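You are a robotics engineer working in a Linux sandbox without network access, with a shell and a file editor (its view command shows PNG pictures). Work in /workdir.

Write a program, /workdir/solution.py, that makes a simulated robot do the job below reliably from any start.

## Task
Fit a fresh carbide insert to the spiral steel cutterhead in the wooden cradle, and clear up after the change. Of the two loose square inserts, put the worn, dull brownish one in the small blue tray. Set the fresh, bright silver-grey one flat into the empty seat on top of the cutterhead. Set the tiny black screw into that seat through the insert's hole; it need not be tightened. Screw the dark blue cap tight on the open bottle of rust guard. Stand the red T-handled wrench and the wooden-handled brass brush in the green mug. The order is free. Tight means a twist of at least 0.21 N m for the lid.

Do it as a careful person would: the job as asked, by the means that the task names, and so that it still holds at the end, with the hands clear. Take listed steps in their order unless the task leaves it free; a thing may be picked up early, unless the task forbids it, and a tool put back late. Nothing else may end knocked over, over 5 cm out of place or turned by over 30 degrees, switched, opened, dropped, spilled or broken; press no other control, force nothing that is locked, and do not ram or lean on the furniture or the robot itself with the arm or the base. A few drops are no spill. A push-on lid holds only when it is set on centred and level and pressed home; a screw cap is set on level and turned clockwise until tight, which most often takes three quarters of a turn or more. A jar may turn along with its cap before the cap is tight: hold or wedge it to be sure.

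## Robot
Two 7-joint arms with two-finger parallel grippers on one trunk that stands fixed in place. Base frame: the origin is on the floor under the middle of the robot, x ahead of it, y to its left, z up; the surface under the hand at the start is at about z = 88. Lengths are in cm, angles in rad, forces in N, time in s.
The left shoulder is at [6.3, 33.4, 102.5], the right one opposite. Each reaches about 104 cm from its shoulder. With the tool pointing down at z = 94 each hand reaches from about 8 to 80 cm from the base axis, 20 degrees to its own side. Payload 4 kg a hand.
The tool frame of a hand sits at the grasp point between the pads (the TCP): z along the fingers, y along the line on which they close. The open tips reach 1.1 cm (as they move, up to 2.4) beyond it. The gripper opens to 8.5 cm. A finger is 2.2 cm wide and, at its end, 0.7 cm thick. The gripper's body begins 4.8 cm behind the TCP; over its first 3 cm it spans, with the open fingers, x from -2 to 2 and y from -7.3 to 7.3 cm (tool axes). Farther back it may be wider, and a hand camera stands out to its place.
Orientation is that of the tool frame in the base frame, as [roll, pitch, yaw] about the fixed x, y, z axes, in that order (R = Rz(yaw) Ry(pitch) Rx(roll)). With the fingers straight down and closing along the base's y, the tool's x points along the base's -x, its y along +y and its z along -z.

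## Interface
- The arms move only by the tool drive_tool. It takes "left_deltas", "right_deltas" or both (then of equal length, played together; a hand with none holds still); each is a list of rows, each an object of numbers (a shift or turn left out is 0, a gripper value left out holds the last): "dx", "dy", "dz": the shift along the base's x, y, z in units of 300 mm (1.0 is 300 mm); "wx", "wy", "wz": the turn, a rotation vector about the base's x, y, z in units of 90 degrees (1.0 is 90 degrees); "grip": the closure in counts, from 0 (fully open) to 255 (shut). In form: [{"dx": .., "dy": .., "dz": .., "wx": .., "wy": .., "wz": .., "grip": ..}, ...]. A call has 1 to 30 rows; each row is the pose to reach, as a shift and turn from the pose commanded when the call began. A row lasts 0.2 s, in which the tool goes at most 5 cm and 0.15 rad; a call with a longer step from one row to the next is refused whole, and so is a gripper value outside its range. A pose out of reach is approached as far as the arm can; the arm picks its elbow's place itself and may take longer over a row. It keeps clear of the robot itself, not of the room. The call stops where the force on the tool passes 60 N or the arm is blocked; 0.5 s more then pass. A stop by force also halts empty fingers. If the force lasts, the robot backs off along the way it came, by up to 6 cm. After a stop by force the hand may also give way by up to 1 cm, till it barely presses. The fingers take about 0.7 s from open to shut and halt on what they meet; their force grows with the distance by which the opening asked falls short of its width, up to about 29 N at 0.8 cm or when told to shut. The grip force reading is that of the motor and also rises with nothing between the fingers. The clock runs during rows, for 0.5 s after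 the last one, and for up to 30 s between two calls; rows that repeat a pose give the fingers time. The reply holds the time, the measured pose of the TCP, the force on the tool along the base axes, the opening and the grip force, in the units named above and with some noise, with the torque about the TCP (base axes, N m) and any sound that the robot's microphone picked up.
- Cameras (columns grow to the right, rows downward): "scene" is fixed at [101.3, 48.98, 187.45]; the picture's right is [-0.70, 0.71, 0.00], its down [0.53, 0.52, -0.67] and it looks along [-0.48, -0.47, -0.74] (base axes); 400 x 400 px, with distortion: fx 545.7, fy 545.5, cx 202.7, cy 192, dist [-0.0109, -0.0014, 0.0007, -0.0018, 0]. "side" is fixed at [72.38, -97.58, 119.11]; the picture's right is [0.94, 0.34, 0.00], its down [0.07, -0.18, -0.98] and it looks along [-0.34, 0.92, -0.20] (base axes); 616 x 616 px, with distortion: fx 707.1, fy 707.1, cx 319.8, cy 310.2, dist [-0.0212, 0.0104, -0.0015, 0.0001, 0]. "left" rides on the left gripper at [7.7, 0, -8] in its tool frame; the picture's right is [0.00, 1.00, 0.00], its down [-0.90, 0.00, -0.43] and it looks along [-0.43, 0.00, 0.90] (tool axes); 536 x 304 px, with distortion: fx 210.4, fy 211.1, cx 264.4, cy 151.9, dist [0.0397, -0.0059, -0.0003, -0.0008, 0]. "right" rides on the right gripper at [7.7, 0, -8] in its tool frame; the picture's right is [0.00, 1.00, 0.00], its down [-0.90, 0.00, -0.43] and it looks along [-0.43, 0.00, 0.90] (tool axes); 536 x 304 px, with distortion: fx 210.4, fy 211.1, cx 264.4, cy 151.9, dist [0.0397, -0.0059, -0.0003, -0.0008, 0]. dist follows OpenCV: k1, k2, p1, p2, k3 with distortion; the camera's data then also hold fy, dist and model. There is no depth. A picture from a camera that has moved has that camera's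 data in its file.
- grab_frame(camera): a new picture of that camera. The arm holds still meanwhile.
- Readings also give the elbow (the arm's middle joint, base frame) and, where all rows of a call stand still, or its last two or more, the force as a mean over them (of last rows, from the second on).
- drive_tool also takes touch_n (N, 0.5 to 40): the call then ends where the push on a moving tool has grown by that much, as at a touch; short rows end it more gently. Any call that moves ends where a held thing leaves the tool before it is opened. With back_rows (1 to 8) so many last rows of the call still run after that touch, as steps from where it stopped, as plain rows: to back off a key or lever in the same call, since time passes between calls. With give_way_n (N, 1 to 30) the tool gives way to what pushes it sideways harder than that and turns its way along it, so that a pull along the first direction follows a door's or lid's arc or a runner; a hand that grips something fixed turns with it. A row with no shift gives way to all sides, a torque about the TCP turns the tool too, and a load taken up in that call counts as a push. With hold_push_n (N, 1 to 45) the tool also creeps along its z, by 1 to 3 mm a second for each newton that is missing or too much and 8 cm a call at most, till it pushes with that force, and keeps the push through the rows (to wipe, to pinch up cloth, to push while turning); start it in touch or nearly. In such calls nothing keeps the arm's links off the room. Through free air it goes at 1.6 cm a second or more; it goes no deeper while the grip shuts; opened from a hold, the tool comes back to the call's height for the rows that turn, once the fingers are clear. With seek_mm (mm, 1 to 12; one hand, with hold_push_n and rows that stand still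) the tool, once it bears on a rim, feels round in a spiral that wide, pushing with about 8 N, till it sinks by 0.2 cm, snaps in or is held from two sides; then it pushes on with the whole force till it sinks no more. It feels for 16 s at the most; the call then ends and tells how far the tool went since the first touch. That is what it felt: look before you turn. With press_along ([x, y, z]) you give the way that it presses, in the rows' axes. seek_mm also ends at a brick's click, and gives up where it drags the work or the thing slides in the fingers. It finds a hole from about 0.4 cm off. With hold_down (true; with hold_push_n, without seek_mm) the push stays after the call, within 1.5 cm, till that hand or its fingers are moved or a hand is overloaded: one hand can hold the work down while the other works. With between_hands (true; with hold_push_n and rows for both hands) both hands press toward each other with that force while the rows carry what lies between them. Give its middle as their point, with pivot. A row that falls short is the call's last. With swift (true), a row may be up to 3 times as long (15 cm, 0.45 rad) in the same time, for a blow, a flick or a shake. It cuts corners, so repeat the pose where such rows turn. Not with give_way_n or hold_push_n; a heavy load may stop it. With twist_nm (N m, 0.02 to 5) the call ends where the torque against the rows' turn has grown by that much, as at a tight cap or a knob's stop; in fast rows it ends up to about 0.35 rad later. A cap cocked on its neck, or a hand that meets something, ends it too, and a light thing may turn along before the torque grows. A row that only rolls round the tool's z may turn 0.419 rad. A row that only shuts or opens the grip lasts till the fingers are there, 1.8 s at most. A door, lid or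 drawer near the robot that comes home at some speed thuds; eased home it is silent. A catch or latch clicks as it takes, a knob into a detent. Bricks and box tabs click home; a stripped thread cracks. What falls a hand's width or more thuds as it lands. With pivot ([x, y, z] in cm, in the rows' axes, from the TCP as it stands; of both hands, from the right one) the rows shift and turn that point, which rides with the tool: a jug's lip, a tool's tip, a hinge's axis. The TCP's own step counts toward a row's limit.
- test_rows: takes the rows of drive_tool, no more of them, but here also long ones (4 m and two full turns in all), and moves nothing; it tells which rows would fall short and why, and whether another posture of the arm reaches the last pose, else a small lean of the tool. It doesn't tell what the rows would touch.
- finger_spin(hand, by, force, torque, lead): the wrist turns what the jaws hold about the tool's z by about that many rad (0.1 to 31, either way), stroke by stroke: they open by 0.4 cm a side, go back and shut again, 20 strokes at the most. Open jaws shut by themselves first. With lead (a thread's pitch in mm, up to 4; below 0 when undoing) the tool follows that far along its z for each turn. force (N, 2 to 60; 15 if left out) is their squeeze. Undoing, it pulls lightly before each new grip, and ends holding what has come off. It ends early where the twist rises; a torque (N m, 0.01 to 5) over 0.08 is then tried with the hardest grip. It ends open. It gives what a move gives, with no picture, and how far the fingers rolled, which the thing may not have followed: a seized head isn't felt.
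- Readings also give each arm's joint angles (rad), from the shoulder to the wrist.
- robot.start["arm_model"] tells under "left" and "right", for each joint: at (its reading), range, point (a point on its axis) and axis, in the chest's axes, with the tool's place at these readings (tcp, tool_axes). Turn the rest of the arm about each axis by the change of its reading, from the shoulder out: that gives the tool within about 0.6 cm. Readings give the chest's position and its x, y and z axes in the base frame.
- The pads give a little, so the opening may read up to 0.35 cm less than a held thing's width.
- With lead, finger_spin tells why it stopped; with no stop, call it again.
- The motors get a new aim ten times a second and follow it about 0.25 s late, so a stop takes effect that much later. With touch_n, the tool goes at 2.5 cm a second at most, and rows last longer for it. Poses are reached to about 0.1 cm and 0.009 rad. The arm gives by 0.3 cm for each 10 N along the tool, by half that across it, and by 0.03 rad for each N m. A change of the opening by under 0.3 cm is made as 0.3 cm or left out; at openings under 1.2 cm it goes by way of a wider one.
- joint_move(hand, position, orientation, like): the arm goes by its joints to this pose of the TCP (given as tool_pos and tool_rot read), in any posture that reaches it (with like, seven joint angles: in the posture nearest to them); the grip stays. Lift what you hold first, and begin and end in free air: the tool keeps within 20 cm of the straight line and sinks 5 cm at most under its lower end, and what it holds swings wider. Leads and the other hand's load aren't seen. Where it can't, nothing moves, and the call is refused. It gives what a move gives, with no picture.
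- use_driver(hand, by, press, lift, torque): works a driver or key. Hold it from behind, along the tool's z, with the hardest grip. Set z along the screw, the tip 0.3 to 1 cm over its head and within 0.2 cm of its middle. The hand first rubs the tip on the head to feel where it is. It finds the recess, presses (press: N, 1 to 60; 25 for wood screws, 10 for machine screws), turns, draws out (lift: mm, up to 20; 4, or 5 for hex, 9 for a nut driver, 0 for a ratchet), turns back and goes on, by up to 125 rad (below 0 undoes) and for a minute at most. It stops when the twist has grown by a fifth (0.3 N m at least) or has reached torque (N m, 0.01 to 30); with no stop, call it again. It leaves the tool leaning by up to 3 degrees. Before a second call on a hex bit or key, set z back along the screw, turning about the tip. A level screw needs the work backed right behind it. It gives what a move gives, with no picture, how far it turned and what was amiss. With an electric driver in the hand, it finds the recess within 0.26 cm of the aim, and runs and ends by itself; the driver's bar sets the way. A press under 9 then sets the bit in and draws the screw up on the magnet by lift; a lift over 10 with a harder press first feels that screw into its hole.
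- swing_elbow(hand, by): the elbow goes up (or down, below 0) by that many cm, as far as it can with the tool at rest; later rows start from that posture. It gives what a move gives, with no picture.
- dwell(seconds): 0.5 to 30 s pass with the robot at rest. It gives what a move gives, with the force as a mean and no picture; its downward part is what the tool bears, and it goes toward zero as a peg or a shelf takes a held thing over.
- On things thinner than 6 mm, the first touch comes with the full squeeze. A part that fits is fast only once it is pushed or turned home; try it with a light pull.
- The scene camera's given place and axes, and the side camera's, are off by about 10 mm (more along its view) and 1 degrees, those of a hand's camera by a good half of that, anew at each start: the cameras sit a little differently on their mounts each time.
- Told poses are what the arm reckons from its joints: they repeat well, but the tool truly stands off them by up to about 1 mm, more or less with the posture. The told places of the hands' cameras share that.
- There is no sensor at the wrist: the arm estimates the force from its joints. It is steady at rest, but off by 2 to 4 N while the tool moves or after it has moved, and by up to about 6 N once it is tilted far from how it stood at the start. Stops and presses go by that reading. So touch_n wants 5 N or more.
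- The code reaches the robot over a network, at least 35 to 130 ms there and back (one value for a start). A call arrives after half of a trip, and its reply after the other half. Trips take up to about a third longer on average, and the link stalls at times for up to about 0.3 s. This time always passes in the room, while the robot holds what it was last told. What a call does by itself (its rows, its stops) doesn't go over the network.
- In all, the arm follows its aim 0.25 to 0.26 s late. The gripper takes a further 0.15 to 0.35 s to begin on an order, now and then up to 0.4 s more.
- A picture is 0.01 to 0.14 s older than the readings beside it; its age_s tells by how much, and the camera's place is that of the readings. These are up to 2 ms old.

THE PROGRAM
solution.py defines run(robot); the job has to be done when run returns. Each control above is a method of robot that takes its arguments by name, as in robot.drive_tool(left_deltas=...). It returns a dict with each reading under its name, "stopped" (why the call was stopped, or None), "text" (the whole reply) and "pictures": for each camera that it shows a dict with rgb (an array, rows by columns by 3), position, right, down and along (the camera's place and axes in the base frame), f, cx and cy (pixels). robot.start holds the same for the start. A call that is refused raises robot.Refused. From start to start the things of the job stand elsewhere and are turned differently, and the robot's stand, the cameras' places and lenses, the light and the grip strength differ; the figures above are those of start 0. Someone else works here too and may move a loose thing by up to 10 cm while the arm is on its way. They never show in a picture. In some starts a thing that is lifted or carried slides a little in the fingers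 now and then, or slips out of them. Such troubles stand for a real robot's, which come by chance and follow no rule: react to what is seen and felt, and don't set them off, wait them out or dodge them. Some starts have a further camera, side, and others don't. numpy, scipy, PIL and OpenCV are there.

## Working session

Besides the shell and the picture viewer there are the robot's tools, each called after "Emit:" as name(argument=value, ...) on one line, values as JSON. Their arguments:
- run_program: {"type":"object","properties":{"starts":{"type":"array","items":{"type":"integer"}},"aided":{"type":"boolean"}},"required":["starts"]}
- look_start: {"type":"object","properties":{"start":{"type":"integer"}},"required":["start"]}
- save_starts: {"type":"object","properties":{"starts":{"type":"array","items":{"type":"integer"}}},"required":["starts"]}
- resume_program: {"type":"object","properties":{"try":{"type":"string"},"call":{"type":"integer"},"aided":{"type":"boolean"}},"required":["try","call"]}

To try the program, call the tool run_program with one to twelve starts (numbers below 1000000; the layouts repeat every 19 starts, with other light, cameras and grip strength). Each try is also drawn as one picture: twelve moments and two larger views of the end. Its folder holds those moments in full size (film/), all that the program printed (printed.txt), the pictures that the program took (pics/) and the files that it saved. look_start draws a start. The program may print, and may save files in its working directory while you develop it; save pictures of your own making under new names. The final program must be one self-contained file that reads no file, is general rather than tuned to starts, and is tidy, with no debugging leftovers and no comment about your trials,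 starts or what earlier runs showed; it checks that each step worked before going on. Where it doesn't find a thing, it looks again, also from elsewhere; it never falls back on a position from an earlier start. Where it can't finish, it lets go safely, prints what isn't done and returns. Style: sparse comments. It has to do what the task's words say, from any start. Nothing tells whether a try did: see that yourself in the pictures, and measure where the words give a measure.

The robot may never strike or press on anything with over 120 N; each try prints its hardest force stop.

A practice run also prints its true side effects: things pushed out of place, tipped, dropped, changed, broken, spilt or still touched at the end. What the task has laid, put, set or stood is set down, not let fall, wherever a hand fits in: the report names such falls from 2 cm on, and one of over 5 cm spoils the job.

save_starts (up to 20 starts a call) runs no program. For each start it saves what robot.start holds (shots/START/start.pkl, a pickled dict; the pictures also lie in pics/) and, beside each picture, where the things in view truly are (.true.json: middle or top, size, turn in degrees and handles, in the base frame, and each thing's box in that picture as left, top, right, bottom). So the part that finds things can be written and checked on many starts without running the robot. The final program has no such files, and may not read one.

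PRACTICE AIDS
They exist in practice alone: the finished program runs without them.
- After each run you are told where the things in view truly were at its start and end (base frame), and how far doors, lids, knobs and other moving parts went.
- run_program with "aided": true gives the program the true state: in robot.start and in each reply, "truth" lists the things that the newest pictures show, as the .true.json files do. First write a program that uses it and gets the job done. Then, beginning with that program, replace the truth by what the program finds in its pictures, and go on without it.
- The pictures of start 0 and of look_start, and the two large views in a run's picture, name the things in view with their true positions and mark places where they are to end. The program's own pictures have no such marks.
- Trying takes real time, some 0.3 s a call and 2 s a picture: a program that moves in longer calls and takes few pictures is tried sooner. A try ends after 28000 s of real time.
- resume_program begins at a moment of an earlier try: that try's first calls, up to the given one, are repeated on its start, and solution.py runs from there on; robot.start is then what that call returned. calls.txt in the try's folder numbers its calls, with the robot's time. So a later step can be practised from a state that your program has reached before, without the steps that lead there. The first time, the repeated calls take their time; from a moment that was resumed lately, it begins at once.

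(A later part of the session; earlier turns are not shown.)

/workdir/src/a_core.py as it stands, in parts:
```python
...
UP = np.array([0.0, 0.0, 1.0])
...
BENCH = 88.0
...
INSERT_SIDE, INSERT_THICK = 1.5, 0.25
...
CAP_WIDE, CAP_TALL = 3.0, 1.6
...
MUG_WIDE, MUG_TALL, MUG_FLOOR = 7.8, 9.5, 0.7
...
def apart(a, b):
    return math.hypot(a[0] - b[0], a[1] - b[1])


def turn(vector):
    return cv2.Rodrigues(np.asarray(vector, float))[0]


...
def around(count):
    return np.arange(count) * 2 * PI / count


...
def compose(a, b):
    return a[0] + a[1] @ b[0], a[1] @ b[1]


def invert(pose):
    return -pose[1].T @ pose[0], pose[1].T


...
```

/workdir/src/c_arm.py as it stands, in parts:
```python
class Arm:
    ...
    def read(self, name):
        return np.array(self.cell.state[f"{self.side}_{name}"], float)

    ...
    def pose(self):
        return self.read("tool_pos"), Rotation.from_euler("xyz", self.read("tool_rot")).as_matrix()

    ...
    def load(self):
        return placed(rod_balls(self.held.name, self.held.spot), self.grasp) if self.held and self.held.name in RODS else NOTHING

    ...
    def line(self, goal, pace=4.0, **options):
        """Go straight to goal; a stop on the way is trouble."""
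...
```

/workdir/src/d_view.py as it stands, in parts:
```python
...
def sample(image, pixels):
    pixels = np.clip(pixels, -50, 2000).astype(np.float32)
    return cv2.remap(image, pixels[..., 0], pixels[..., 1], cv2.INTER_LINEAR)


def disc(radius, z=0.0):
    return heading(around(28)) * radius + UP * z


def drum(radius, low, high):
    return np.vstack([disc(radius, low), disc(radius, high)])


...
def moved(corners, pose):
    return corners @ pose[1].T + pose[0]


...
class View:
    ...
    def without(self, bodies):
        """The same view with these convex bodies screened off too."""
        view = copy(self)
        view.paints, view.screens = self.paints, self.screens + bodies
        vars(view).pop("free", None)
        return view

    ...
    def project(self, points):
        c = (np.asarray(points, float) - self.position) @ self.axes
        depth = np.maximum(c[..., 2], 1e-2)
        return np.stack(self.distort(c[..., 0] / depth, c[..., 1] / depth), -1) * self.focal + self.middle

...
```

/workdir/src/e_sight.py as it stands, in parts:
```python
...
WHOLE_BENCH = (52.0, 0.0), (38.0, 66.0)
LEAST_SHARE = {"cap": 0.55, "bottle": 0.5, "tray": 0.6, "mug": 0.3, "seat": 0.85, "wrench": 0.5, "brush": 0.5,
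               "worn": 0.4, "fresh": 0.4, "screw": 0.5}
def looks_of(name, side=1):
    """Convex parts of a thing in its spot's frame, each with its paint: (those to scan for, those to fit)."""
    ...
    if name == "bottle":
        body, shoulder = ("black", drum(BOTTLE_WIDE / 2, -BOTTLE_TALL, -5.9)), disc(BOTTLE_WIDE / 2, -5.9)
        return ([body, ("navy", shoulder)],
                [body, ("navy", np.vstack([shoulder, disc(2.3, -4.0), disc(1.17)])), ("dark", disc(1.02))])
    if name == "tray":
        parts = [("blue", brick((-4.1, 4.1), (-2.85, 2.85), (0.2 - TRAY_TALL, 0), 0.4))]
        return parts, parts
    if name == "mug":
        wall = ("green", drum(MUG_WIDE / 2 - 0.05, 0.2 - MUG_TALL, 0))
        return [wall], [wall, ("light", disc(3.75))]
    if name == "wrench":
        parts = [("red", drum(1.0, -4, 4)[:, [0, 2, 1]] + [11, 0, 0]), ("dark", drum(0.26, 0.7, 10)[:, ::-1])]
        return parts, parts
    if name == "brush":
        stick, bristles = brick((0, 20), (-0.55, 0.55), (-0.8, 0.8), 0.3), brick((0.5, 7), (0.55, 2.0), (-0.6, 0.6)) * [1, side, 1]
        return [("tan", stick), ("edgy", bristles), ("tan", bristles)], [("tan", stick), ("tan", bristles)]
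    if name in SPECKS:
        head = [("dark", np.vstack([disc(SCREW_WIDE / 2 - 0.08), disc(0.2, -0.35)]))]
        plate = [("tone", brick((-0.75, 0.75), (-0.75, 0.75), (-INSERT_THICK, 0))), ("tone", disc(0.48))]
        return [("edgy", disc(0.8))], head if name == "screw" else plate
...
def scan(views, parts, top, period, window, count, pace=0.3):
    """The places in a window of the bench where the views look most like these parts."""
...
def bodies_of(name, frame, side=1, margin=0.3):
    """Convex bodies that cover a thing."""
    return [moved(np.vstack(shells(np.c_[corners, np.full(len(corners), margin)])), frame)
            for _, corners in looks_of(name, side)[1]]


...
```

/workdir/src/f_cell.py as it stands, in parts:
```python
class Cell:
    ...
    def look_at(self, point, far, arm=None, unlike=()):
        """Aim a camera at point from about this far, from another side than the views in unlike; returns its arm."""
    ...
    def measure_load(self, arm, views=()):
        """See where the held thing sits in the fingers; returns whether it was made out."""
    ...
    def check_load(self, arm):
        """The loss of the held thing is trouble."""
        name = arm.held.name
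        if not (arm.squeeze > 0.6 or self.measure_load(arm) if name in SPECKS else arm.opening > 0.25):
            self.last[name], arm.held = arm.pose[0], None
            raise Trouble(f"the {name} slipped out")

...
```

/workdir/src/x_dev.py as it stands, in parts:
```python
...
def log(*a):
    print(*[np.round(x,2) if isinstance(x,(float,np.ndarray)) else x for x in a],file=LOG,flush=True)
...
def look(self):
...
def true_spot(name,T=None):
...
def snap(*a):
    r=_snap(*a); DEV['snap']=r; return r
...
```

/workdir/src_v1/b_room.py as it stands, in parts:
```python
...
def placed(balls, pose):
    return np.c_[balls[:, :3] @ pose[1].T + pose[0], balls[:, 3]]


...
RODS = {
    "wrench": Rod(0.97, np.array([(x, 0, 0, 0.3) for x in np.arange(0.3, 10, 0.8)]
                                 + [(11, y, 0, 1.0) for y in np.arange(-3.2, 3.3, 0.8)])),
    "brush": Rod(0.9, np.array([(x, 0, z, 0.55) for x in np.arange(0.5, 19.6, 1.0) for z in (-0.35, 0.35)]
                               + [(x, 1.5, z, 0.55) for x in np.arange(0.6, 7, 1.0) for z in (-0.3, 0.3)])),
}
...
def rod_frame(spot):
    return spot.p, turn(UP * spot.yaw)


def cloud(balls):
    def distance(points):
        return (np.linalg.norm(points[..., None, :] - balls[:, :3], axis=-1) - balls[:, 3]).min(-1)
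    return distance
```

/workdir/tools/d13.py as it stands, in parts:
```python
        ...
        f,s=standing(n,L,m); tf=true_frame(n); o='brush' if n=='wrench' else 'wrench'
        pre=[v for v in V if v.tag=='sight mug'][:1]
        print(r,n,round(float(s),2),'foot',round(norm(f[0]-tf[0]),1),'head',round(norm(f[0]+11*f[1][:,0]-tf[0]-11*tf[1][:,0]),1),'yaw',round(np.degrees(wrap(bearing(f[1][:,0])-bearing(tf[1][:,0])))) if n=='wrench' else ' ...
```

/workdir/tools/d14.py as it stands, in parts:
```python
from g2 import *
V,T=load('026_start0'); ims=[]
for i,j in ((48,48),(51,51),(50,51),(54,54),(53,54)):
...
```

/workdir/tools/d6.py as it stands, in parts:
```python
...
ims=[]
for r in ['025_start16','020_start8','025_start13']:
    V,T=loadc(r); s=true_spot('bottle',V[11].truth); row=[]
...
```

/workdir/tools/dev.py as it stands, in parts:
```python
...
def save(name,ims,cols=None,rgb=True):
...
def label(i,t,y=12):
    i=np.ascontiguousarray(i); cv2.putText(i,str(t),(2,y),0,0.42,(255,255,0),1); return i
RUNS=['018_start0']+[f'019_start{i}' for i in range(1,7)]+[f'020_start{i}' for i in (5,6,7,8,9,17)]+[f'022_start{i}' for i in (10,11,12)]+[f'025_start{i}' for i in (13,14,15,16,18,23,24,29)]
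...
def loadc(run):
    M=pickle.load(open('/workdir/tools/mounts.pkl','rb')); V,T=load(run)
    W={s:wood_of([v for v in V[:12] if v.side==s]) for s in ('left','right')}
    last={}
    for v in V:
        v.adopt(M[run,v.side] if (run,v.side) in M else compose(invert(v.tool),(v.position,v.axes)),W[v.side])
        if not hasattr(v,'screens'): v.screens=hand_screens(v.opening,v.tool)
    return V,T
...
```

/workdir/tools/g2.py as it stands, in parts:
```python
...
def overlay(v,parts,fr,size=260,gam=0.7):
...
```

View /workdir/view/a.png

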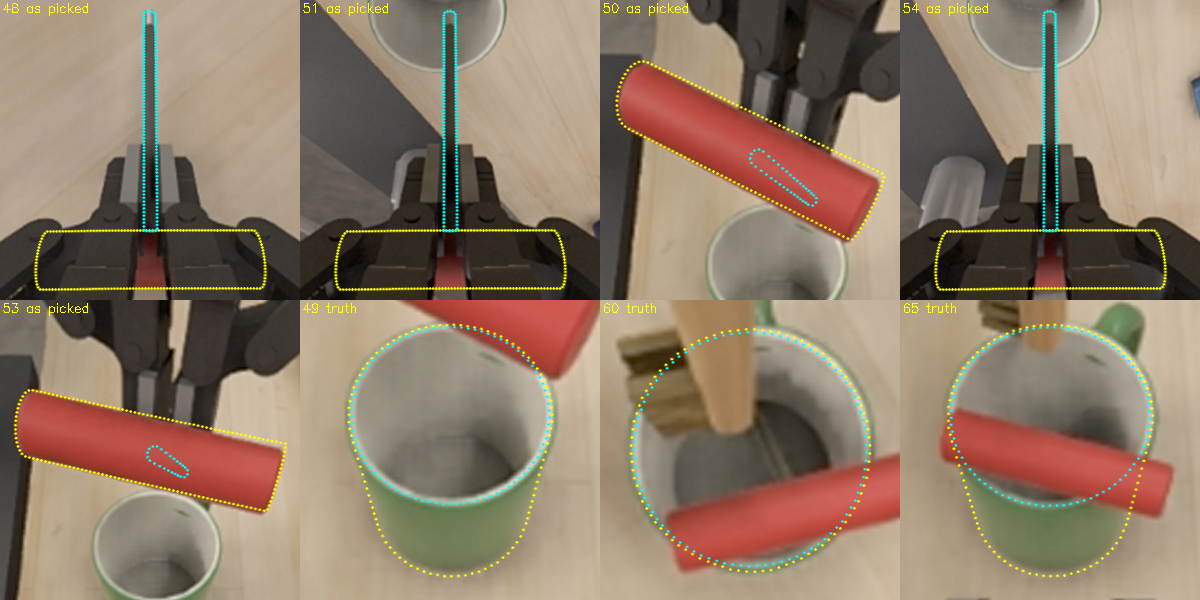

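```bash
cd /workdir/tools; cat > d15.py <<'E'
from dev import *
def strip(v,s,x0,x1,h,k=40,z=0):
    X,Y=np.meshgrid(np.arange(x0,x1,1/k),np.arange(-h,h,1/k)); P=moved(np.dstack([X,Y,0*X+z]),rod_frame(s))
    im=sample(v.rgb,v.project(P)); im=(255*(im/255.)**0.7).astype(np.uint8)
    for x in range(int(x0)+1,int(x1)+1): cv2.line(im,(int((x-x0)*k),0),(int((x-x0)*k),8),(255,255,0)); cv2.putText(im,str(x),(int((x-x0)*k)+2,18),0,0.35,(255,255,0))
    for y in range(-int(h),int(h)+1): cv2.line(im,(0,int((y+h)*k)),(8,int((y+h)*k)),(255,255,0))
    return im
ims=[]
for r in ['026_start0','025_start14','025_start16']:
    V,T=(load if r[:3]=='026' else loadc)(r)
    v=[v for v in V if v.tag=='sight wrench'][0]; ims.append(strip(v,true_spot('wrench',v.truth),-1,13,4.5,26))
for r in ['026_start0','025_start14','025_start16']:
    V,T=(load if r[:3]=='026' else loadc)(r)
    v=[v for v in V if v.tag=='sight mug'][0]; s=true_spot('mug',V[11].truth); ims.append(strip(v,s._replace(yaw=s.yaw),-5,5,5,34))
save('a',ims,3)
E
python3 d15.py
```

```text
(no output)
```

View /workdir/view/a.png

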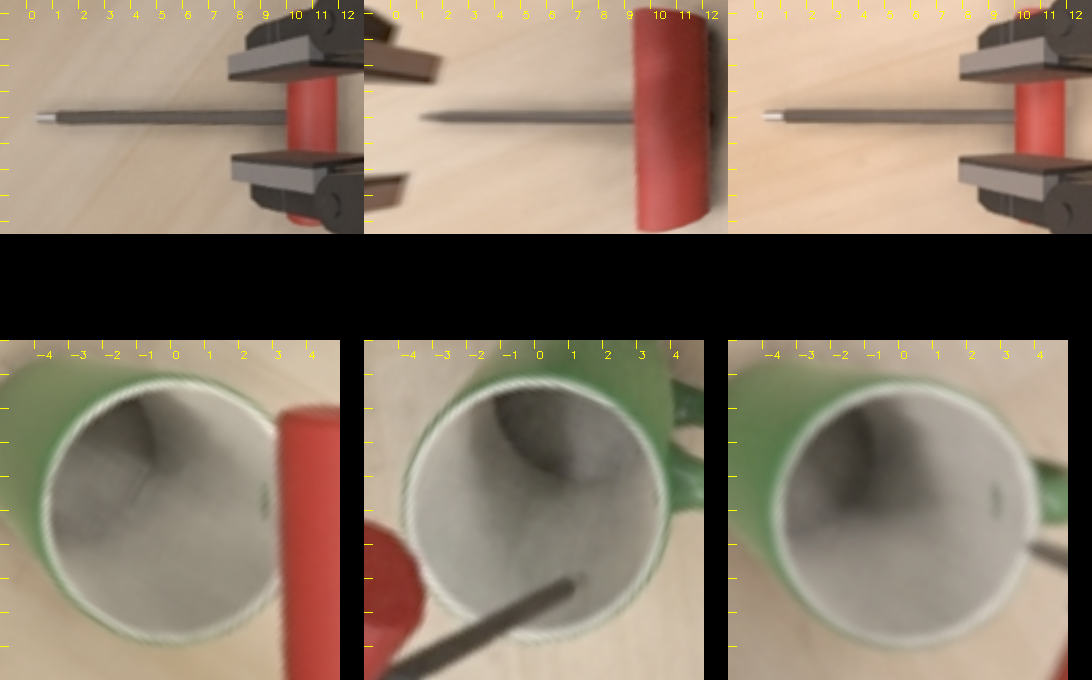

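```bash
cd /workdir/tools; cat > d16.py <<'E'
from dev import *
D=[]
for r in RUNS[-11:]:
    V,T=loadc(r); s=true_spot('mug',V[11].truth)
    D.append((V[:12],s,0))
    for v in [v for v in V if v.tag=='sight mug'][:1]: D.append(([v],true_spot('mug',v.truth),1))
def test(parts):
    o=[]
    for S,s,k in D:
        f,sh=snap(S,parts,(s.p+[0.3,-0.3,0],np.eye(3)),(1.5,1.5,0,0,0,0),(8,5,3,2,1.5)); e=turn(-UP*s.yaw)@(f[0]-s.p); o.append((sh,e[0],e[1],k))
    o=np.array(o); return [np.r_[o[o[:,3]==k,0].min(),o[o[:,3]==k,:3].mean(0),o[o[:,3]==k,1:3].std(0)].round(2) for k in (0,1)]
for r1 in (3.7,3.8,3.9,4.0): print('light',r1,*test([('light',disc(r1))]))
for r2,r3 in ((3.85,3.85),(4.0,3.8),(4.0,4.0),(4.1,3.9)): print('green',r2,r3,*test([('green',np.vstack([disc(r2,-0.3),disc(r3,0.3-MUG_TALL)]))]))
for r2,r3 in ((4.0,3.8),(4.0,4.0),(4.1,3.9)): print('tone',r2,r3,*test([('tone',np.vstack([disc(r2,-0.3),disc(r3,0.3-MUG_TALL)]))]))
E
python3 d16.py
```

```text
light 3.7 [ 0.54  0.65  0.13 -0.05  0.17  0.09] [ 0.55  0.61  0.01 -0.04  0.12  0.2 ]
light 3.8 [ 0.78  0.9   0.09 -0.04  0.06  0.05] [ 0.61  0.73  0.05 -0.02  0.07  0.13]
light 3.9 [ 0.87  0.97  0.04 -0.03  0.05  0.07] [0.73 0.81 0.1  0.01 0.08 0.07]
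light 4.0 [ 0.66  0.78  0.01 -0.02  0.11  0.11] [0.62 0.72 0.12 0.03 0.12 0.1 ]
green 3.85 3.85 [ 0.38  0.47 -0.01  0.01  0.2   0.2 ] [0.31 0.4  0.3  0.13 0.2  0.28]
green 4.0 3.8 [0.41 0.48 0.05 0.01 0.16 0.2 ] [0.28 0.4  0.29 0.12 0.18 0.24]
green 4.0 4.0 [0.33 0.39 0.01 0.08 0.3  0.36] [0.28 0.37 0.4  0.17 0.27 0.38]
green 4.1 3.9 [0.34 0.42 0.06 0.03 0.22 0.32] [0.27 0.39 0.37 0.14 0.23 0.3 ]
tone 4.0 3.8 [ 0.91  0.94  0.02 -0.02  0.07  0.11] [0.86 0.95 0.17 0.05 0.15 0.12]
tone 4.0 4.0 [ 0.73  0.82 -0.01  0.01  0.16  0.19] [0.87 0.94 0.22 0.07 0.2  0.18]
tone 4.1 3.9 [0.72 0.83 0.01 0.01 0.14 0.17] [0.83 0.92 0.18 0.05 0.15 0.12]
```

```bash
cd /workdir; python3 - <<'E'
s=open('src/e_sight.py').read()
def R(a,b):
    global s
    assert s.count(a)==1,(a,s.count(a)); s=s.replace(a,b)
R('''        wall = ("green", drum(MUG_WIDE / 2 - 0.05, 0.2 - MUG_TALL, 0))
        return [wall], [wall, ("light", disc(3.75))]
''','''        wall = np.vstack([disc(MUG_WIDE / 2 + 0.1, -0.3), disc(MUG_WIDE / 2 - 0.1, 0.3 - MUG_TALL)])
        return [("green", wall)], [("tone", wall), ("light", disc(MUG_WIDE / 2))]
''')
R("drum(0.26, 0.7, 10)","drum(0.26, 1.15, 10)")
R("drum(1.0, -4, 4)","drum(0.97, -3.9, 3.9)")
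R('"mug": 0.3','"mug": 0.6')
open('src/e_sight.py','w').write(s)
E
cd tools; cat > d14.py <<'E'
from g2 import *
V,T=load('026_start0'); ims=[]
for i in (14,21,26,31,41):
    v=V[i]; ims.append(label(overlay(v,looks_of(v.held)[1],compose(v.tool,v.grasp),260),f'{i} {v.tag}'))
for i,n in ((13,'cap'),(18,'cap'),(17,'bottle'),(35,'fresh'),(45,'screw')):
    v=V[i]; s=true_spot(n,v.truth); ims.append(label(overlay(v,looks_of(n)[1],rod_frame(s),260),f'{i} truth'))
save('a',ims,5)
E
python3 d14.py
```

```text
(no output)
```

View /workdir/view/a.png

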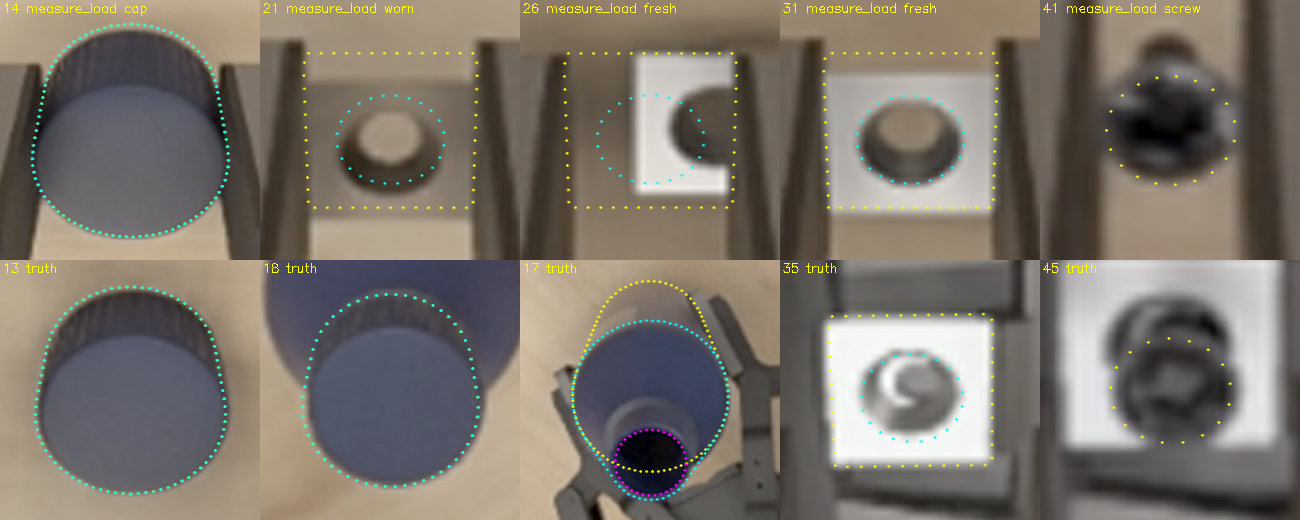

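```bash
cd /workdir/tools; cat > d17.py <<'E'
from dev import *
r0=CAP_WIDE/2-0.04; dr=drum(r0,-CAP_TALL+0.1,0)
OP={'A':looks_of('cap')[1],'B':[('black',dr),('tone',disc(r0))],'C':[('dark',dr)],'D':[('dark',dr),('tone',disc(r0))],'E':[('tone',dr),('tone',disc(r0))]}
res={}
for r in RUNS[::2]+RUNS[-7::2]:
    V,T=loadc(r); cases=[('survey',V[:12],true_spot('cap',V[11].truth))]
    for tag in ('sight cap','hand cap','confirm cap'):
        for v in [v for v in V if v.tag==tag][:1]: cases.append((tag,[v],true_spot('cap',v.truth)))
    tr=cases[0][2]
    for g in scan(V[:12],looks_of('cap')[0],BENCH+CAP_TALL,1e-6,WHOLE_BENCH,6):
        if apart(g.p,tr.p)>3.2: cases.append(('false',V[:12],g))
    v=[v for v in V if v.tag=='sight bottle'][0]; b=true_spot('bottle',v.truth); cases.append(('open bottle',[v],b._replace(p=b.p+UP*0.35)))
    for tag,S,s in cases:
        for k,parts in OP.items():
            f,sh=snap(S,parts,(s.p+[0.15,-0.15,0],np.eye(3)),(1.5,1.5,0,0,0,0),(8,5,3,2,1.5)); res.setdefault((tag,k),[]).append((sh,apart(f[0],s.p)))
for k,a in sorted(res.items()): a=np.array(a); print(k,len(a),a[:,0].min().round(2),a[:,0].max().round(2),'err',a[:,1].mean().round(2),a[:,1].max().round(2))
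E
python3 d17.py
```

```text
('confirm cap', 'A') 15 0.31 0.63 err 0.13 0.26
('confirm cap', 'B') 15 0.54 0.82 err 0.1 0.21
('confirm cap', 'C') 15 0.2 0.95 err 0.11 0.38
('confirm cap', 'D') 15 0.58 0.98 err 0.09 0.21
('confirm cap', 'E') 15 0.96 1.0 err 0.11 0.23
('false', 'A') 66 0.0 0.36 err 0.59 1.54
('false', 'B') 66 0.05 0.56 err 0.47 1.5
('false', 'C') 66 0.0 0.53 err 0.55 1.2
('false', 'D') 66 0.09 0.67 err 0.5 1.48
('false', 'E') 66 0.1 0.85 err 0.52 1.36
('hand cap', 'A') 16 0.43 0.95 err 0.09 0.18
('hand cap', 'B') 16 0.94 0.98 err 0.1 0.2
('hand cap', 'C') 16 0.95 1.0 err 0.08 0.17
('hand cap', 'D') 16 0.95 1.0 err 0.1 0.2
('hand cap', 'E') 16 0.96 0.99 err 0.1 0.2
('open bottle', 'A') 16 0.21 0.47 err 0.56 0.67
('open bottle', 'B') 16 0.4 0.71 err 0.63 0.75
('open bottle', 'C') 16 0.26 0.65 err 0.66 0.86
('open bottle', 'D') 16 0.38 0.64 err 0.62 0.79
('open bottle', 'E') 16 0.54 0.88 err 0.67 0.78
('sight cap', 'A') 16 0.8 0.95 err 0.09 0.18
('sight cap', 'B') 16 1.0 1.0 err 0.09 0.18
('sight cap', 'C') 16 1.0 1.0 err 0.06 0.14
('sight cap', 'D') 16 1.0 1.0 err 0.08 0.16
('sight cap', 'E') 16 1.0 1.0 err 0.09 0.17
('survey', 'A') 16 0.68 0.94 err 0.11 0.17
('survey', 'B') 16 0.83 1.0 err 0.15 0.23
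('survey', 'C') 16 0.85 1.0 err 0.08 0.15
('survey', 'D') 16 0.87 1.0 err 0.12 0.21
('survey', 'E') 16 0.91 1.0 err 0.13 0.24
```

```bash
cd /workdir; cat > tools/ed.py <<'E'
class Ed:
    def __init__(s,f): s.f='/workdir/src/'+f; s.s=open(s.f).read()
    def __call__(s,a,b):
        assert s.s.count(a)==1,(a,s.s.count(a)); s.s=s.s.replace(a,b); open(s.f,'w').write(s.s)
    def between(s,a,b,t):
        i=s.s.index(a); j=s.s.index(b,i) if b else len(s.s); s.s=s.s[:i]+t+s.s[j:]; open(s.f,'w').write(s.s)
E
cd tools; python3 - <<'E'
from ed import Ed
R=Ed('e_sight.py')
R('''        parts = [(paint, drum(CAP_WIDE / 2 - 0.04, -CAP_TALL, 0)) for paint in ("navy", "black")]
        return parts, parts
''','''        body = drum(CAP_WIDE / 2 - 0.04, 0.1 - CAP_TALL, 0)
        return [("navy", body), ("black", body)], [("black", body), ("tone", disc(CAP_WIDE / 2 - 0.04))]
''')
R('"cap": 0.55','"cap": 0.7')
R("(-0.75, 0.75), (-INSERT_THICK, 0)))","(-0.75, 0.75), (0, 0)))")
R=Ed('f_cell.py')
R('''    def look_at(self, point, far, arm=None, unlike=()):
        """Aim a camera at point from about this far, from another side than the views in unlike; returns its arm."""
''','''    def look_at(self, point, far, arm=None, unlike=(), axis=None):
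        """Aim a camera at point from this far, unlike some views or as nearly along an axis as it can; returns its arm."""
''')
R("product(around(12), (0.15, 0.45, 0.8)):","product(around(12), (0.15, 0.45, 0.8, 1.15)):")
R('''/ 12 + 0.2 * abs(lean - 0.3)
''','''/ 12
                cost += 0.2 * abs(lean - 0.3) if axis is None else 0.7 - abs(gaze @ axis)
''')
R('''        """A view with whatever the hands hold screened off."""
        return arm.look().without([body for each in self.arms if each.held for body in bodies_of(
            each.held.name, compose(each.pose, each.grasp), each.held.spot.side, 0.1)])
''','''        """A view with what the hands hold and what stands in the mug screened off."""
        held = [bodies_of(each.held.name, compose(each.pose, each.grasp), each.held.spot.side, 0.1)
                for each in self.arms if each.held]
        return arm.look().without(sum(held + [bodies_of(name, frame, margin=0.4) for name, frame in self.stood.items()], []))
''')
R("self.spots, self.last, self.surveys = {}, {}, 0","self.spots, self.last, self.stood, self.surveys = {}, {}, {}, 0")
R("                self.shapes[name] = [cloud(placed(RODS[name].balls, frame))]\n","                self.stood[name], self.shapes[name] = frame, [cloud(placed(RODS[name].balls, frame))]\n")
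R('''        if share > 0.6:
            arm.grasp = compose(invert(arm.pose), frame)
        return share > 0.6
''','''        if share > (0.5 if name in RODS else 0.7):
            arm.grasp = compose(invert(arm.pose), frame)
        return share
''')
R("returns whether it was made out.","returns the share of its outline made out.")
R("arm.squeeze > 0.6 or self.measure_load(arm) if","arm.squeeze > 0.6 or self.measure_load(arm) > 0.8 if")
R("seen.score < 0.5 or","seen.score < 0.45 or")
R=Ed('g_job.py')
R('''        self.check_load(arm)
        self.measure_load(arm)
        return arm''','''        self.check_load(arm)
        if name not in RODS:
            self.measure_load(arm)
        return arm''')
R("self.look_at(before.p, 28, arm.other)","self.look_at(before.p + UP * 3, 28, arm.other, axis=pose[1][:, 1])")
R("bottle.p + UP * 0.35), 0.6)","bottle.p + UP * 0.35), 0.4)")
E
cd ..; cat > tools/lg.sh <<'E'
#!/bin/bash
# lg.sh RUN : short logs
for d in /workdir/runs/$1*; do echo "## $(basename $d)"; grep -E "${2:-TROUBLE|moved|REFUSED|route merit|Error|finger_spin|relay|NONE|BIG|reach|^end|passed|blocked|load (wrench|brush)}" $d/log.txt | sed "s/'centre': //; s/'foot_top_z'/z/; s/'//g; s/stopped: the twist at the wrist rose to the torque asked for/tight/" | cut -c1-${3:-150}; done
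E
tools/build.sh src/x_dev.py
```

```text
1609 solution.py
```

Emit:
run_program(starts=[1,2,3,4,5,6], aided=true)

```text
start 1: the program ran to its end; ended at 759 s after 388 calls; force stops 0; side effects: none; picture: runs/027_start1/film.png
truly, at the start (base frame, cm): worn carbide insert middle [28.7, -27.8, 88.1], turned 154.0 degrees; insert tray middle [34.5, -3.0, 88.8], turned 115.0 degrees; carbide insert middle [29.6, -10.8, 88.1], turned 68.0 degrees; top insert seat top [52.9, 12.0, 95.2], turned -108.0 degrees; insert screw middle [28.8, 25.2, 88.4], turned -129.0 degrees; rust guard bottle middle [44.6, -24.7, 96.1], turned -12.0 degrees; star wrench middle [80.0, -13.2, 88.9], turned -78.0 degrees; mug top [38.2, 44.1, 88.7], turned 47.0 degrees; brass brush middle [61.1, 11.9, 88.9], turned -87.0 degrees; helical cutterhead middle [52.9, 13.0, 92.3], turned -90.0 degrees; cutterhead cradle middle [52.9, 12.0, 90.3], turned -90.0 degrees; lid middle [30.0, -20.0, 88.8], turned -90.0 degrees; mug middle [39.4, 45.4, 92.7], turned 47.0 degrees; waterstone middle [52.4, 41.0, 89.8], turned -90.0 degrees; polishing block middle [53.4, -21.0, 89.6], turned -5.0 degrees; bench dog middle [68.4, 17.0, 89.1], turned -10.0 degrees
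truly, at the end (base frame, cm): worn carbide insert middle [34.5, -2.9, 88.5], turned 25.0 degrees; insert tray middle [34.5, -3.0, 88.8], turned 115.0 degrees; carbide insert middle [53.0, 11.9, 95.4], turned -111.0 degrees; top insert seat top [52.9, 12.0, 95.2], turned -108.0 degrees; rust guard bottle middle [44.5, -24.8, 96.1], turned -13.0 degrees; star wrench middle [37.7, 43.9, 94.5], turned 168.0 degrees; mug top [38.1, 43.9, 88.7], turned 47.0 degrees; brass brush middle [43.3, 11.1, 89.3], turned 69.0 degrees; beech blank middle [32.4, -58.0, 90.0], turned -85.0 degrees; mug middle [39.3, 45.3, 92.7], turned 47.0 degrees; wax tin lid middle [45.4, -60.0, 91.6], turned -90.0 degrees; wax tin middle [45.4, -60.0, 89.9], turned -90.0 degrees; lid middle [44.5, -24.8, 103.8], turned -155.0 degrees; pine board middle [41.4, 79.0, 89.4], turned -90.0 degrees; sanding block middle [53.4, -50.0, 89.5], turned -5.0 degrees; wooden mallet middle [44.4, -76.0, 91.0], turned 2.0 degrees
the fresh slipped out
the screw is not where it was set
the screw is nowhere to be seen
the screw is nowhere to be seen
the brush slipped out
the brush slipped out
no way to get at the brush
not done: screw, brush

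start 2: the program ran to its end; ended at 551 s after 281 calls; force stops 0; side effects: none; picture: runs/027_start2/film.png
truly, at the start (base frame, cm): worn carbide insert middle [31.0, 19.6, 88.1], turned 140.0 degrees; insert tray middle [52.1, -3.2, 88.8], turned 179.0 degrees; carbide insert middle [39.9, -11.5, 88.1], turned 64.0 degrees; top insert seat top [52.9, 22.0, 95.2], turned -108.0 degrees; insert screw middle [50.4, 2.4, 88.4], turned 20.0 degrees; rust guard bottle middle [26.3, -17.6, 96.1], turned -30.0 degrees; star wrench middle [78.1, -0.1, 88.9], turned 164.0 degrees; mug top [32.8, 12.2, 88.7], turned -179.0 degrees; brass brush middle [61.1, 21.9, 88.9], turned -87.0 degrees; mug middle [31.0, 12.2, 92.7], turned -179.0 degrees; lid middle [30.0, -10.0, 88.8], turned -90.0 degrees; polishing block middle [53.4, -11.0, 89.6], turned -5.0 degrees; helical cutterhead middle [52.9, 23.0, 92.3], turned -90.0 degrees; walnut panel middle [55.9, -24.0, 88.9], turned -90.0 degrees; cutterhead cradle middle [52.9, 22.0, 90.3], turned -90.0 degrees; sanding block middle [53.4, -40.0, 89.5], turned -5.0 degrees
truly, at the end (base frame, cm): worn carbide insert middle [52.2, -3.1, 88.5], turned -136.0 degrees; insert tray middle [52.1, -3.2, 88.8], turned 179.0 degrees; carbide insert middle [53.0, 21.9, 95.4], turned 72.0 degrees; top insert seat top [52.9, 22.0, 95.2], turned -108.0 degrees; insert screw middle [53.0, 21.9, 95.6], turned 13.0 degrees; rust guard bottle middle [26.2, -17.6, 96.1], turned -30.0 degrees; star wrench middle [33.7, 12.2, 94.3], turned -31.0 degrees; mug top [32.8, 12.2, 88.7], turned -179.0 degrees; brass brush middle [31.8, 13.1, 98.7], turned -8.0 degrees; beech blank middle [32.4, -48.0, 90.0],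 turned -85.0 degrees; wax tin lid middle [45.4, -50.0, 91.6], turned -90.0 degrees; wax tin middle [45.4, -50.0, 89.9], turned -90.0 degrees; wooden mallet middle [44.4, -66.0, 91.0], turned 2.0 degrees; waterstone middle [52.4, 51.0, 89.8], turned -90.0 degrees; beeswax puck middle [56.4, -52.0, 89.1], turned -90.0 degrees; lid middle [26.2, -17.6, 103.8], turned -113.0 degrees
the screw is not where it was set
the screw is nowhere to be seen
the screw is nowhere to be seen
not done: screw

start 3: the program ran to its end; ended at 504 s after 256 calls; force stops 0; side effects: none; picture: runs/027_start3/film.png
truly, at the start (base frame, cm): worn carbide insert middle [37.2, -33.9, 88.1], turned -165.0 degrees; insert tray middle [48.5, -15.0, 88.8], turned -1.0 degrees; carbide insert middle [46.1, -25.9, 88.1], turned 54.0 degrees; top insert seat top [52.9, 7.0, 95.2], turned -108.0 degrees; insert screw middle [44.0, 15.2, 88.4], turned 19.0 degrees; rust guard bottle middle [37.3, -47.3, 96.1], turned -96.0 degrees; star wrench middle [76.0, -16.7, 88.9], turned -111.0 degrees; mug top [34.3, 27.4, 88.7], turned -98.0 degrees; brass brush middle [61.1, 6.9, 88.9], turned -87.0 degrees; helical cutterhead middle [52.9, 8.0, 92.3], turned -90.0 degrees; lid middle [30.0, -25.0, 88.8], turned -90.0 degrees; polishing block middle [53.4, -26.0, 89.6], turned -5.0 degrees; cutterhead cradle middle [52.9, 7.0, 90.3], turned -90.0 degrees; mug middle [34.1, 25.6, 92.7], turned -98.0 degrees; walnut panel middle [55.9, -39.0, 88.9], turned -90.0 degrees; bench dog middle [68.4, 11.9, 89.1], turned -10.0 degrees
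truly, at the end (base frame, cm): worn carbide insert middle [48.5, -15.1, 88.5], turned 180.0 degrees; insert tray middle [48.5, -15.0, 88.8], turned 0.0 degrees; carbide insert middle [53.0, 6.9, 95.4], turned 155.0 degrees; top insert seat top [52.9, 7.0, 95.2], turned -108.0 degrees; insert screw middle [52.9, 7.0, 95.6], turned 100.0 degrees; rust guard bottle middle [37.2, -47.3, 96.1], turned -97.0 degrees; star wrench middle [33.4, 27.4, 94.3], turned 135.0 degrees; mug top [34.3, 27.4, 88.7], turned -98.0 degrees; brass brush middle [34.6, 25.7, 98.7], turned 29.0 degrees; lid middle [37.2, -47.3, 103.8], turned -90.0 degrees; beech blank middle [32.4, -63.0, 90.0], turned -85.0 degrees; wax tin lid middle [45.4, -65.0, 91.6], turned -90.0 degrees; wax tin middle [45.4, -65.0, 89.9], turned -90.0 degrees; sanding block middle [53.4, -55.0, 89.5], turned -5.0 degrees; mug middle [34.1, 25.6, 92.7], turned -98.0 degrees; beeswax puck middle [56.4, -67.0, 89.1], turned -90.0 degrees
the screw is not where it was set
the screw is nowhere to be seen
the screw is nowhere to be seen
not done: screw

start 4: the program ran to its end; ended at 544 s after 277 calls; force stops 0; side effects: none; picture: runs/027_start4/film.png
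truly, at the start (base frame, cm): worn carbide insert middle [33.7, 5.4, 88.1], turned 66.0 degrees; insert tray middle [24.9, 3.7, 88.8], turned -116.0 degrees; carbide insert middle [40.5, -26.4, 88.1], turned -25.0 degrees; top insert seat top [47.9, 17.0, 95.2], turned -108.0 degrees; insert screw middle [32.3, 20.2, 88.4], turned 158.0 degrees; rust guard bottle middle [22.4, -30.3, 96.1], turned 144.0 degrees; star wrench middle [70.5, -6.0, 88.9], turned -12.0 degrees; mug top [30.0, 48.2, 88.7], turned 65.0 degrees; brass brush middle [56.1, 16.9, 88.9], turned -87.0 degrees; helical cutterhead middle [47.9, 18.0, 92.3], turned -90.0 degrees; lid middle [25.0, -15.0, 88.8], turned -90.0 degrees; polishing block middle [48.4, -16.0, 89.6], turned -5.0 degrees; cutterhead cradle middle [47.9, 17.0, 90.3], turned -90.0 degrees; walnut panel middle [50.9, -29.0, 88.9], turned -90.0 degrees; bench dog middle [63.4, 21.9, 89.1], turned -10.0 degrees; bench dog middle [64.2, 5.9, 89.1], turned 5.0 degrees
truly, at the end (base frame, cm): worn carbide insert middle [23.5, 11.8, 88.5], turned 66.0 degrees; insert tray middle [23.5, 11.9, 88.8], turned -115.0 degrees; carbide insert middle [48.0, 17.0, 95.4], turned -107.0 degrees; top insert seat top [47.9, 17.0, 95.2], turned -108.0 degrees; insert screw middle [47.9, 17.0, 95.6], turned 72.0 degrees; rust guard bottle middle [22.4, -30.3, 96.1], turned 144.0 degrees; star wrench middle [30.6, 48.9, 94.3], turned 15.0 degrees; brass brush middle [54.7, 18.4, 88.9], turned -84.0 degrees; mug middle [30.8, 49.8, 92.7], turned 65.0 degrees; wax tin lid middle [40.4, -55.0, 91.6], turned -90.0 degrees; beech blank middle [27.4, -53.0, 90.0], turned -85.0 degrees; lid middle [22.4, -30.3, 103.9], turned 1.0 degrees; wax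 tin middle [40.4, -55.0, 89.9], turned -90.0 degrees; wooden mallet middle [39.4, -71.0, 91.0], turned 2.0 degrees; waterstone middle [47.4, 46.0, 89.8], turned -90.0 degrees; beeswax puck middle [51.4, -57.0, 89.1], turned -90.0 degrees
the screw is not where it was set
the screw is nowhere to be seen
the screw is nowhere to be seen
the brush slipped out
no way to get at the brush
no way to get at the brush
not done: screw, brush

start 5: the program ran to its end; ended at 536 s after 275 calls; force stops 0; side effects: none; picture: runs/027_start5/film.png
truly, at the start (base frame, cm): worn carbide insert middle [41.7, -23.2, 88.1], turned 82.0 degrees; insert tray middle [43.5, -13.9, 88.8], turned -86.0 degrees; carbide insert middle [58.0, -17.4, 88.1], turned 152.0 degrees; top insert seat top [52.9, 2.0, 95.2], turned -108.0 degrees; insert screw middle [34.3, -30.5, 88.4], turned 27.0 degrees; rust guard bottle middle [33.7, -40.1, 96.1], turned 55.0 degrees; star wrench middle [72.7, -23.3, 88.9], turned 159.0 degrees; mug top [28.2, 32.4, 88.7], turned -11.0 degrees; brass brush middle [61.1, 1.9, 88.9], turned -87.0 degrees; helical cutterhead middle [52.9, 3.0, 92.3], turned -90.0 degrees; lid middle [30.0, -30.0, 88.8], turned -90.0 degrees; cutterhead cradle middle [52.9, 2.0, 90.3], turned -90.0 degrees; polishing block middle [53.4, -31.0, 89.6], turned -5.0 degrees; walnut panel middle [55.9, -44.0, 88.9], turned -90.0 degrees; mug middle [30.0, 32.1, 92.7], turned -11.0 degrees
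truly, at the end (base frame, cm): worn carbide insert middle [43.5, -13.9, 88.5], turned -86.0 degrees; insert tray middle [43.5, -13.9, 88.8], turned -86.0 degrees; carbide insert middle [52.9, 2.0, 95.4], turned -109.0 degrees; top insert seat top [52.9, 2.0, 95.2], turned -108.0 degrees; insert screw middle [52.9, 2.0, 95.6], turned 77.0 degrees; rust guard bottle middle [33.6, -40.3, 96.1], turned 57.0 degrees; star wrench middle [27.3, 31.5, 94.2], turned -152.0 degrees; mug top [28.1, 32.4, 88.7], turned -10.0 degrees; brass brush middle [29.5, 32.4, 98.7], turned 153.0 degrees; lid middle [33.6, -40.3, 104.1], turned 116.0 degrees; beech blank middle [32.4, -68.0, 90.0], turned -85.0 degrees; wax tin lid middle [45.4, -70.0, 91.6], turned -90.0 degrees; pine board middle [41.5, 69.0, 89.4], turned -90.0 degrees; mug middle [29.9, 32.1, 92.7], turned -10.0 degrees; walnut peg middle [33.5, 84.0, 92.2], slid to 0.0 (shut 0.0, open 2.0); sanding block middle [53.4, -60.0, 89.5], turned -5.0 degrees
truly, parts that move: walnut peg slides from 0 (shut) to 20 (open) mm: 0 at the start, 0 to 0 on the way, 0 at the end
the screw is not where it was set
the screw is nowhere to be seen
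the screw is nowhere to be seen
not done: screw

start 6: the program ran to its end; ended at 512 s after 272 calls; force stops 0; side effects: none; picture: runs/027_start6/film.png
truly, at the start (base frame, cm): worn carbide insert middle [39.3, -25.0, 88.1], turned -77.0 degrees; insert tray middle [37.5, -1.6, 88.8], turned -176.0 degrees; carbide insert middle [38.4, -9.9, 88.1], turned 54.0 degrees; top insert seat top [52.9, 12.0, 95.2], turned -108.0 degrees; insert screw middle [44.9, 1.2, 88.4], turned -106.0 degrees; rust guard bottle middle [43.2, -18.6, 96.1], turned 169.0 degrees; star wrench middle [68.8, -8.9, 88.9], turned -93.0 degrees; mug top [31.4, 28.2, 88.7], turned -21.0 degrees; brass brush middle [61.1, 11.9, 88.9], turned -87.0 degrees; lid middle [30.0, -20.0, 88.8], turned -90.0 degrees; helical cutterhead middle [52.9, 13.0, 92.3], turned -90.0 degrees; mug middle [33.1, 27.5, 92.7], turned -21.0 degrees; cutterhead cradle middle [52.9, 12.0, 90.3], turned -90.0 degrees; polishing block middle [53.4, -21.0, 89.6], turned -5.0 degrees; walnut panel middle [55.9, -34.0, 88.9], turned -90.0 degrees; bench dog middle [68.4, 16.9, 89.1], turned -10.0 degrees
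truly, at the end (base frame, cm): worn carbide insert middle [37.5, -1.6, 88.5], turned 95.0 degrees; insert tray middle [37.5, -1.6, 88.8], turned -176.0 degrees; carbide insert middle [53.0, 12.0, 95.4], turned 72.0 degrees; top insert seat top [52.9, 12.0, 95.2], turned -108.0 degrees; insert screw middle [52.9, 12.0, 95.6], turned -41.0 degrees; rust guard bottle middle [43.1, -18.6, 96.1], turned 169.0 degrees; star wrench middle [31.3, 28.7, 94.3], turned 105.0 degrees; mug top [31.4, 28.2, 88.7], turned -21.0 degrees; brass brush middle [31.4, 26.5, 98.7], turned 20.0 degrees; beech blank middle [32.4, -58.0, 90.0], turned -85.0 degrees; wax tin lid middle [45.4, -60.0, 91.6], turned -90.0 degrees; wax tin middle [45.4, -60.0, 89.9], turned -90.0 degrees; sanding block middle [53.4, -50.0, 89.5], turned -5.0 degrees; mug middle [33.1, 27.5, 92.7], turned -21.0 degrees; wooden mallet middle [44.4, -76.0, 91.0], turned 2.0 degrees; waterstone middle [52.4, 41.0, 89.8], turned -90.0 degrees
the screw is not where it was set
the screw is nowhere to be seen
the screw is nowhere to be seen
not done: screw
```

```bash
cd /workdir; tools/lg.sh 027 "TROUBLE|moved|REFUSED|route merit|Error|finger_spin|relay|NONE|BIG|passed|blocked|load (wrench|brush)|confirm screw" 140 | grep -v "nowhere\|locate screw 12"
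```

```text
## 027_start1
   # 56 finger_spin 170.3 [fingers rolled: 6.51, strokes: 5, tight]
  TROUBLE in take the fresh slipped out
  TROUBLE in confirm the screw is not where it was set
  confirm screw v42 share 0.95 off [0.07 0.28]
  locate screw 2 NONE true [52.9 12.  96. ] cpu 0.52
  locate screw 3 NONE true [52.9 12.  96. ] cpu 0.57
  locate screw 2 NONE true [52.9 12.  96. ] cpu 0.46
  locate screw 3 NONE true [52.9 12.  96. ] cpu 0.68
  load wrench v77 share 0.77 [-5.36  0.13  8.15] pitch -43.74 err [0.13 0.01 0.48] tilt 59 open 0.57 35.4
  load wrench v80 share 0.44 [-5.36  0.13  8.15] pitch -43.74 err [0.21 0.04 0.53] tilt 54 open 0.53 36.0
  relay [42.  18.  88.9] 225.0 cpu 1.45
  route merit left -1.62 [58.4 29.5 91.4] yaw 94 lean 40 -> [31.3  6.6 93.5] yaw -139 lean 39
   REFUSED joint_move it found no way there; nothing moved
  locate brush 1 NONE true [43.18608855 24.87240423 88.9       ] cpu 0.77
  sight brush v90 NONE true [43.18608855 24.87240423 88.9       ]
  locate brush 2 score 0.57 at [39.4  1.6] yaw 69 err [ -8.22 -18.53] -180 BIG cpu 1.13
  locate brush 1 NONE true [47.58386482 20.1670283  88.9       ] cpu 0.85
  sight brush v97 NONE true [47.58386482 20.1670283  88.9       ]
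  locate brush 2 NONE true [47.58386482 20.1670283  88.9       ] cpu 1.13
  locate brush 3 NONE true [47.58386482 20.1670283  88.9       ] cpu 1.18
  locate brush 12 score 0.54 at [47.1 20.3] yaw -111 err [-0.48  0.11] -0 BIG cpu 5.81
  locate brush 1 NONE true [47.58386482 20.1670283  88.9       ] cpu 0.82
  sight brush v113 NONE true [47.58386482 20.1670283  88.9       ]
  locate brush 2 NONE true [47.58386482 20.1670283  88.9       ] cpu 1.18
  locate brush 3 score 0.50 at [46.8 20.8] yaw -111 err [-0.79  0.66] -0 BIG cpu 1.24
  locate brush 1 NONE true [47.58386482 20.1670283  88.9       ] cpu 0.88
  sight brush v117 NONE true [47.58386482 20.1670283  88.9       ]
  locate brush 2 score 0.57 at [47.1 20.1] yaw -111 err [-0.49 -0.07] -0 BIG cpu 1.18
  locate brush 1 NONE true [47.58386482 20.1670283  88.9       ] cpu 0.87
  sight brush v120 NONE true [47.58386482 20.1670283  88.9       ]
  locate brush 2 score 0.51 at [50.  25.9] yaw -92 err [2.37 5.68] 19 BIG cpu 1.15
  TROUBLE in approach no way to get at the brush
  TROUBLE in take no way to get at the brush
## 027_start2
   # 56 finger_spin 152.6 [fingers rolled: 4.555, strokes: 4, tight]
  TROUBLE in confirm the screw is not where it was set
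  confirm screw v38 share 0.94 off [0.16 0.24]
  locate screw 2 NONE true [53.  21.9 96. ] cpu 0.49
  locate screw 3 NONE true [53.  21.9 96. ] cpu 0.61
  locate screw 2 NONE true [53.  21.9 96. ] cpu 0.48
  locate screw 3 NONE true [53.  21.9 96. ] cpu 0.63
  relay [69.   -9.   88.97] 90.0 cpu 1.62
  load wrench v75 share 0.95 [ 5.58 -0.01  7.7 ] pitch -42.93 err [ 0.07 -0.01  0.37] tilt 59 open 0.52 29.9
  load brush v82 share 0.52 [-12.51   0.06   8.76] pitch -26.69 err [-0.14 -0.03 -0.04] tilt 91 open 1.2 31.9
## 027_start3
   # 56 finger_spin 157.7 [fingers rolled: 4.049, strokes: 4, tight]
  TROUBLE in confirm the screw is not where it was set
  confirm screw v38 share 1.0 off [0.14 0.2 ]
  locate screw 2 NONE true [52.9  7.  96. ] cpu 0.47
  locate screw 3 NONE true [52.9  7.  96. ] cpu 0.62
  locate screw 2 NONE true [52.9  7.  96. ] cpu 0.49
  locate screw 3 NONE true [52.9  7.  96. ] cpu 0.68
  load wrench v73 share 0.9 [-5.34  0.1   7.77] pitch -42.33 err [ 0.13 -0.    0.23] tilt 59 open 0.56 22.6
  route merit left -0.28 [60.6 11.4 94. ] yaw -86 lean 19 -> [ 34.8  28.  115.5] yaw 103 lean 76
  load brush v80 share 0.51 [13.71  0.05  5.36] pitch -12.88 err [ 0.27 -0.06 -0.17] tilt 90 open 1.2 24.8
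## 027_start4
   # 55 finger_spin 153.9 [fingers rolled: 4.59, strokes: 4, tight]
   !! moved insert tray [24.9, 3.7, 88.8] -> [23.6, 11.8, 88.8] yaw -116.0 -115.0 tilt 0
  TROUBLE in confirm the screw is not where it was set
  confirm screw v38 share 1.0 off [0.1  0.27]
  locate screw 2 NONE true [47.9 17.  96. ] cpu 0.49
  locate screw 3 NONE true [47.9 17.  96. ] cpu 0.65
  locate screw 2 NONE true [47.9 17.  96. ] cpu 0.54
  locate screw 3 NONE true [47.9 17.  96. ] cpu 0.66
  relay [69.    0.   88.97] 225.0 cpu 1.49
  load wrench v75 share 0.72 [-6.19  0.09  6.98] pitch -35.22 err [0.14 0.1  0.09] tilt 59 open 0.57 32.4
  TROUBLE in approach no way to get at the brush
  TROUBLE in take no way to get at the brush
  TROUBLE in approach no way to get at the brush
  TROUBLE in take no way to get at the brush
## 027_start5
   # 56 finger_spin 139.3 [fingers rolled: 2.094, strokes: 2, stopped: the grip shut on nothing]
   # 57 finger_spin 153.5 [fingers rolled: 0.017, strokes: 1, stopped: the grip shut on nothing]
   # 58 finger_spin 155.5 [fingers rolled: 0.0, strokes: 0, stopped: the jaws are shut, and hold nothing]
   !! moved rust guard bottle [33.6, -40.0, 96.2] -> [33.6, -40.3, 96.2] yaw 57.0 57.0 tilt 0
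  TROUBLE in confirm the screw is not where it was set
  confirm screw v37 share 0.95 off [0.09 0.25]
  locate screw 2 NONE true [52.9  2.  96. ] cpu 0.39
  locate screw 3 NONE true [52.9  2.  96. ] cpu 0.61
  locate screw 2 NONE true [52.9  2.  96. ] cpu 0.44
  locate screw 3 NONE true [52.9  2.  96. ] cpu 0.5
  sight wrench v68 score 0.73 at [ 69.6 -28.7] yaw 63 err [-0.93  0.2 ] -6 BIG
  sight wrench v69 score 0.60 at [ 68.7 -28.6] yaw 58 err [-1.9   0.32] -11 BIG
  relay [ 69.   -30.    88.97] 90.0 cpu 1.5
  route merit left -11.83 [ 29.6  57.4 122.1] yaw 45 lean 0 -> [ 13.   24.1 109.2] yaw 30 lean 66
  load wrench v74 share 0.89 [5.81 0.05 8.  ] pitch -43.16 err [ 0.34 -0.11  0.39] tilt 59 open 0.53 37.7
  load brush v81 share 0.56 [10.91 -0.15 11.91] pitch -39.73 err [ 0.29 -0.16  0.2 ] tilt 90 open 1.19 39.9
## 027_start6
   # 55 finger_spin 146.7 [fingers rolled: 4.433, strokes: 4, tight]
  TROUBLE in confirm the screw is not where it was set
  confirm screw v37 share 0.94 off [0.05 0.32]
  locate screw 2 NONE true [52.9 12.  96. ] cpu 0.44
  route merit left -1.58 [42.   5.2 99.9] yaw 30 lean 46 -> [ 34.2   0.6 100. ] yaw 30 lean 66
  locate screw 3 NONE true [52.9 12.  96. ] cpu 0.62
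  locate screw 2 NONE true [52.9 12.  96. ] cpu 0.5
  locate screw 3 NONE true [52.9 12.  96. ] cpu 0.56
  load wrench v72 share 0.87 [ 6.12 -0.06  7.2 ] pitch -36.71 err [-0.14 -0.05  0.19] tilt 59 open 0.57 27.2
  load wrench v75 share 0.87 [ 6.13 -0.06  7.25] pitch -37.14 err [-0.18 -0.01  0.26] tilt 54 open 0.57 26.2
  load brush v82 share 0.53 [-12.67   0.11   8.92] pitch -26.84 err [-0.31  0.03 -0.05] tilt 90 open 1.2 28.9
```

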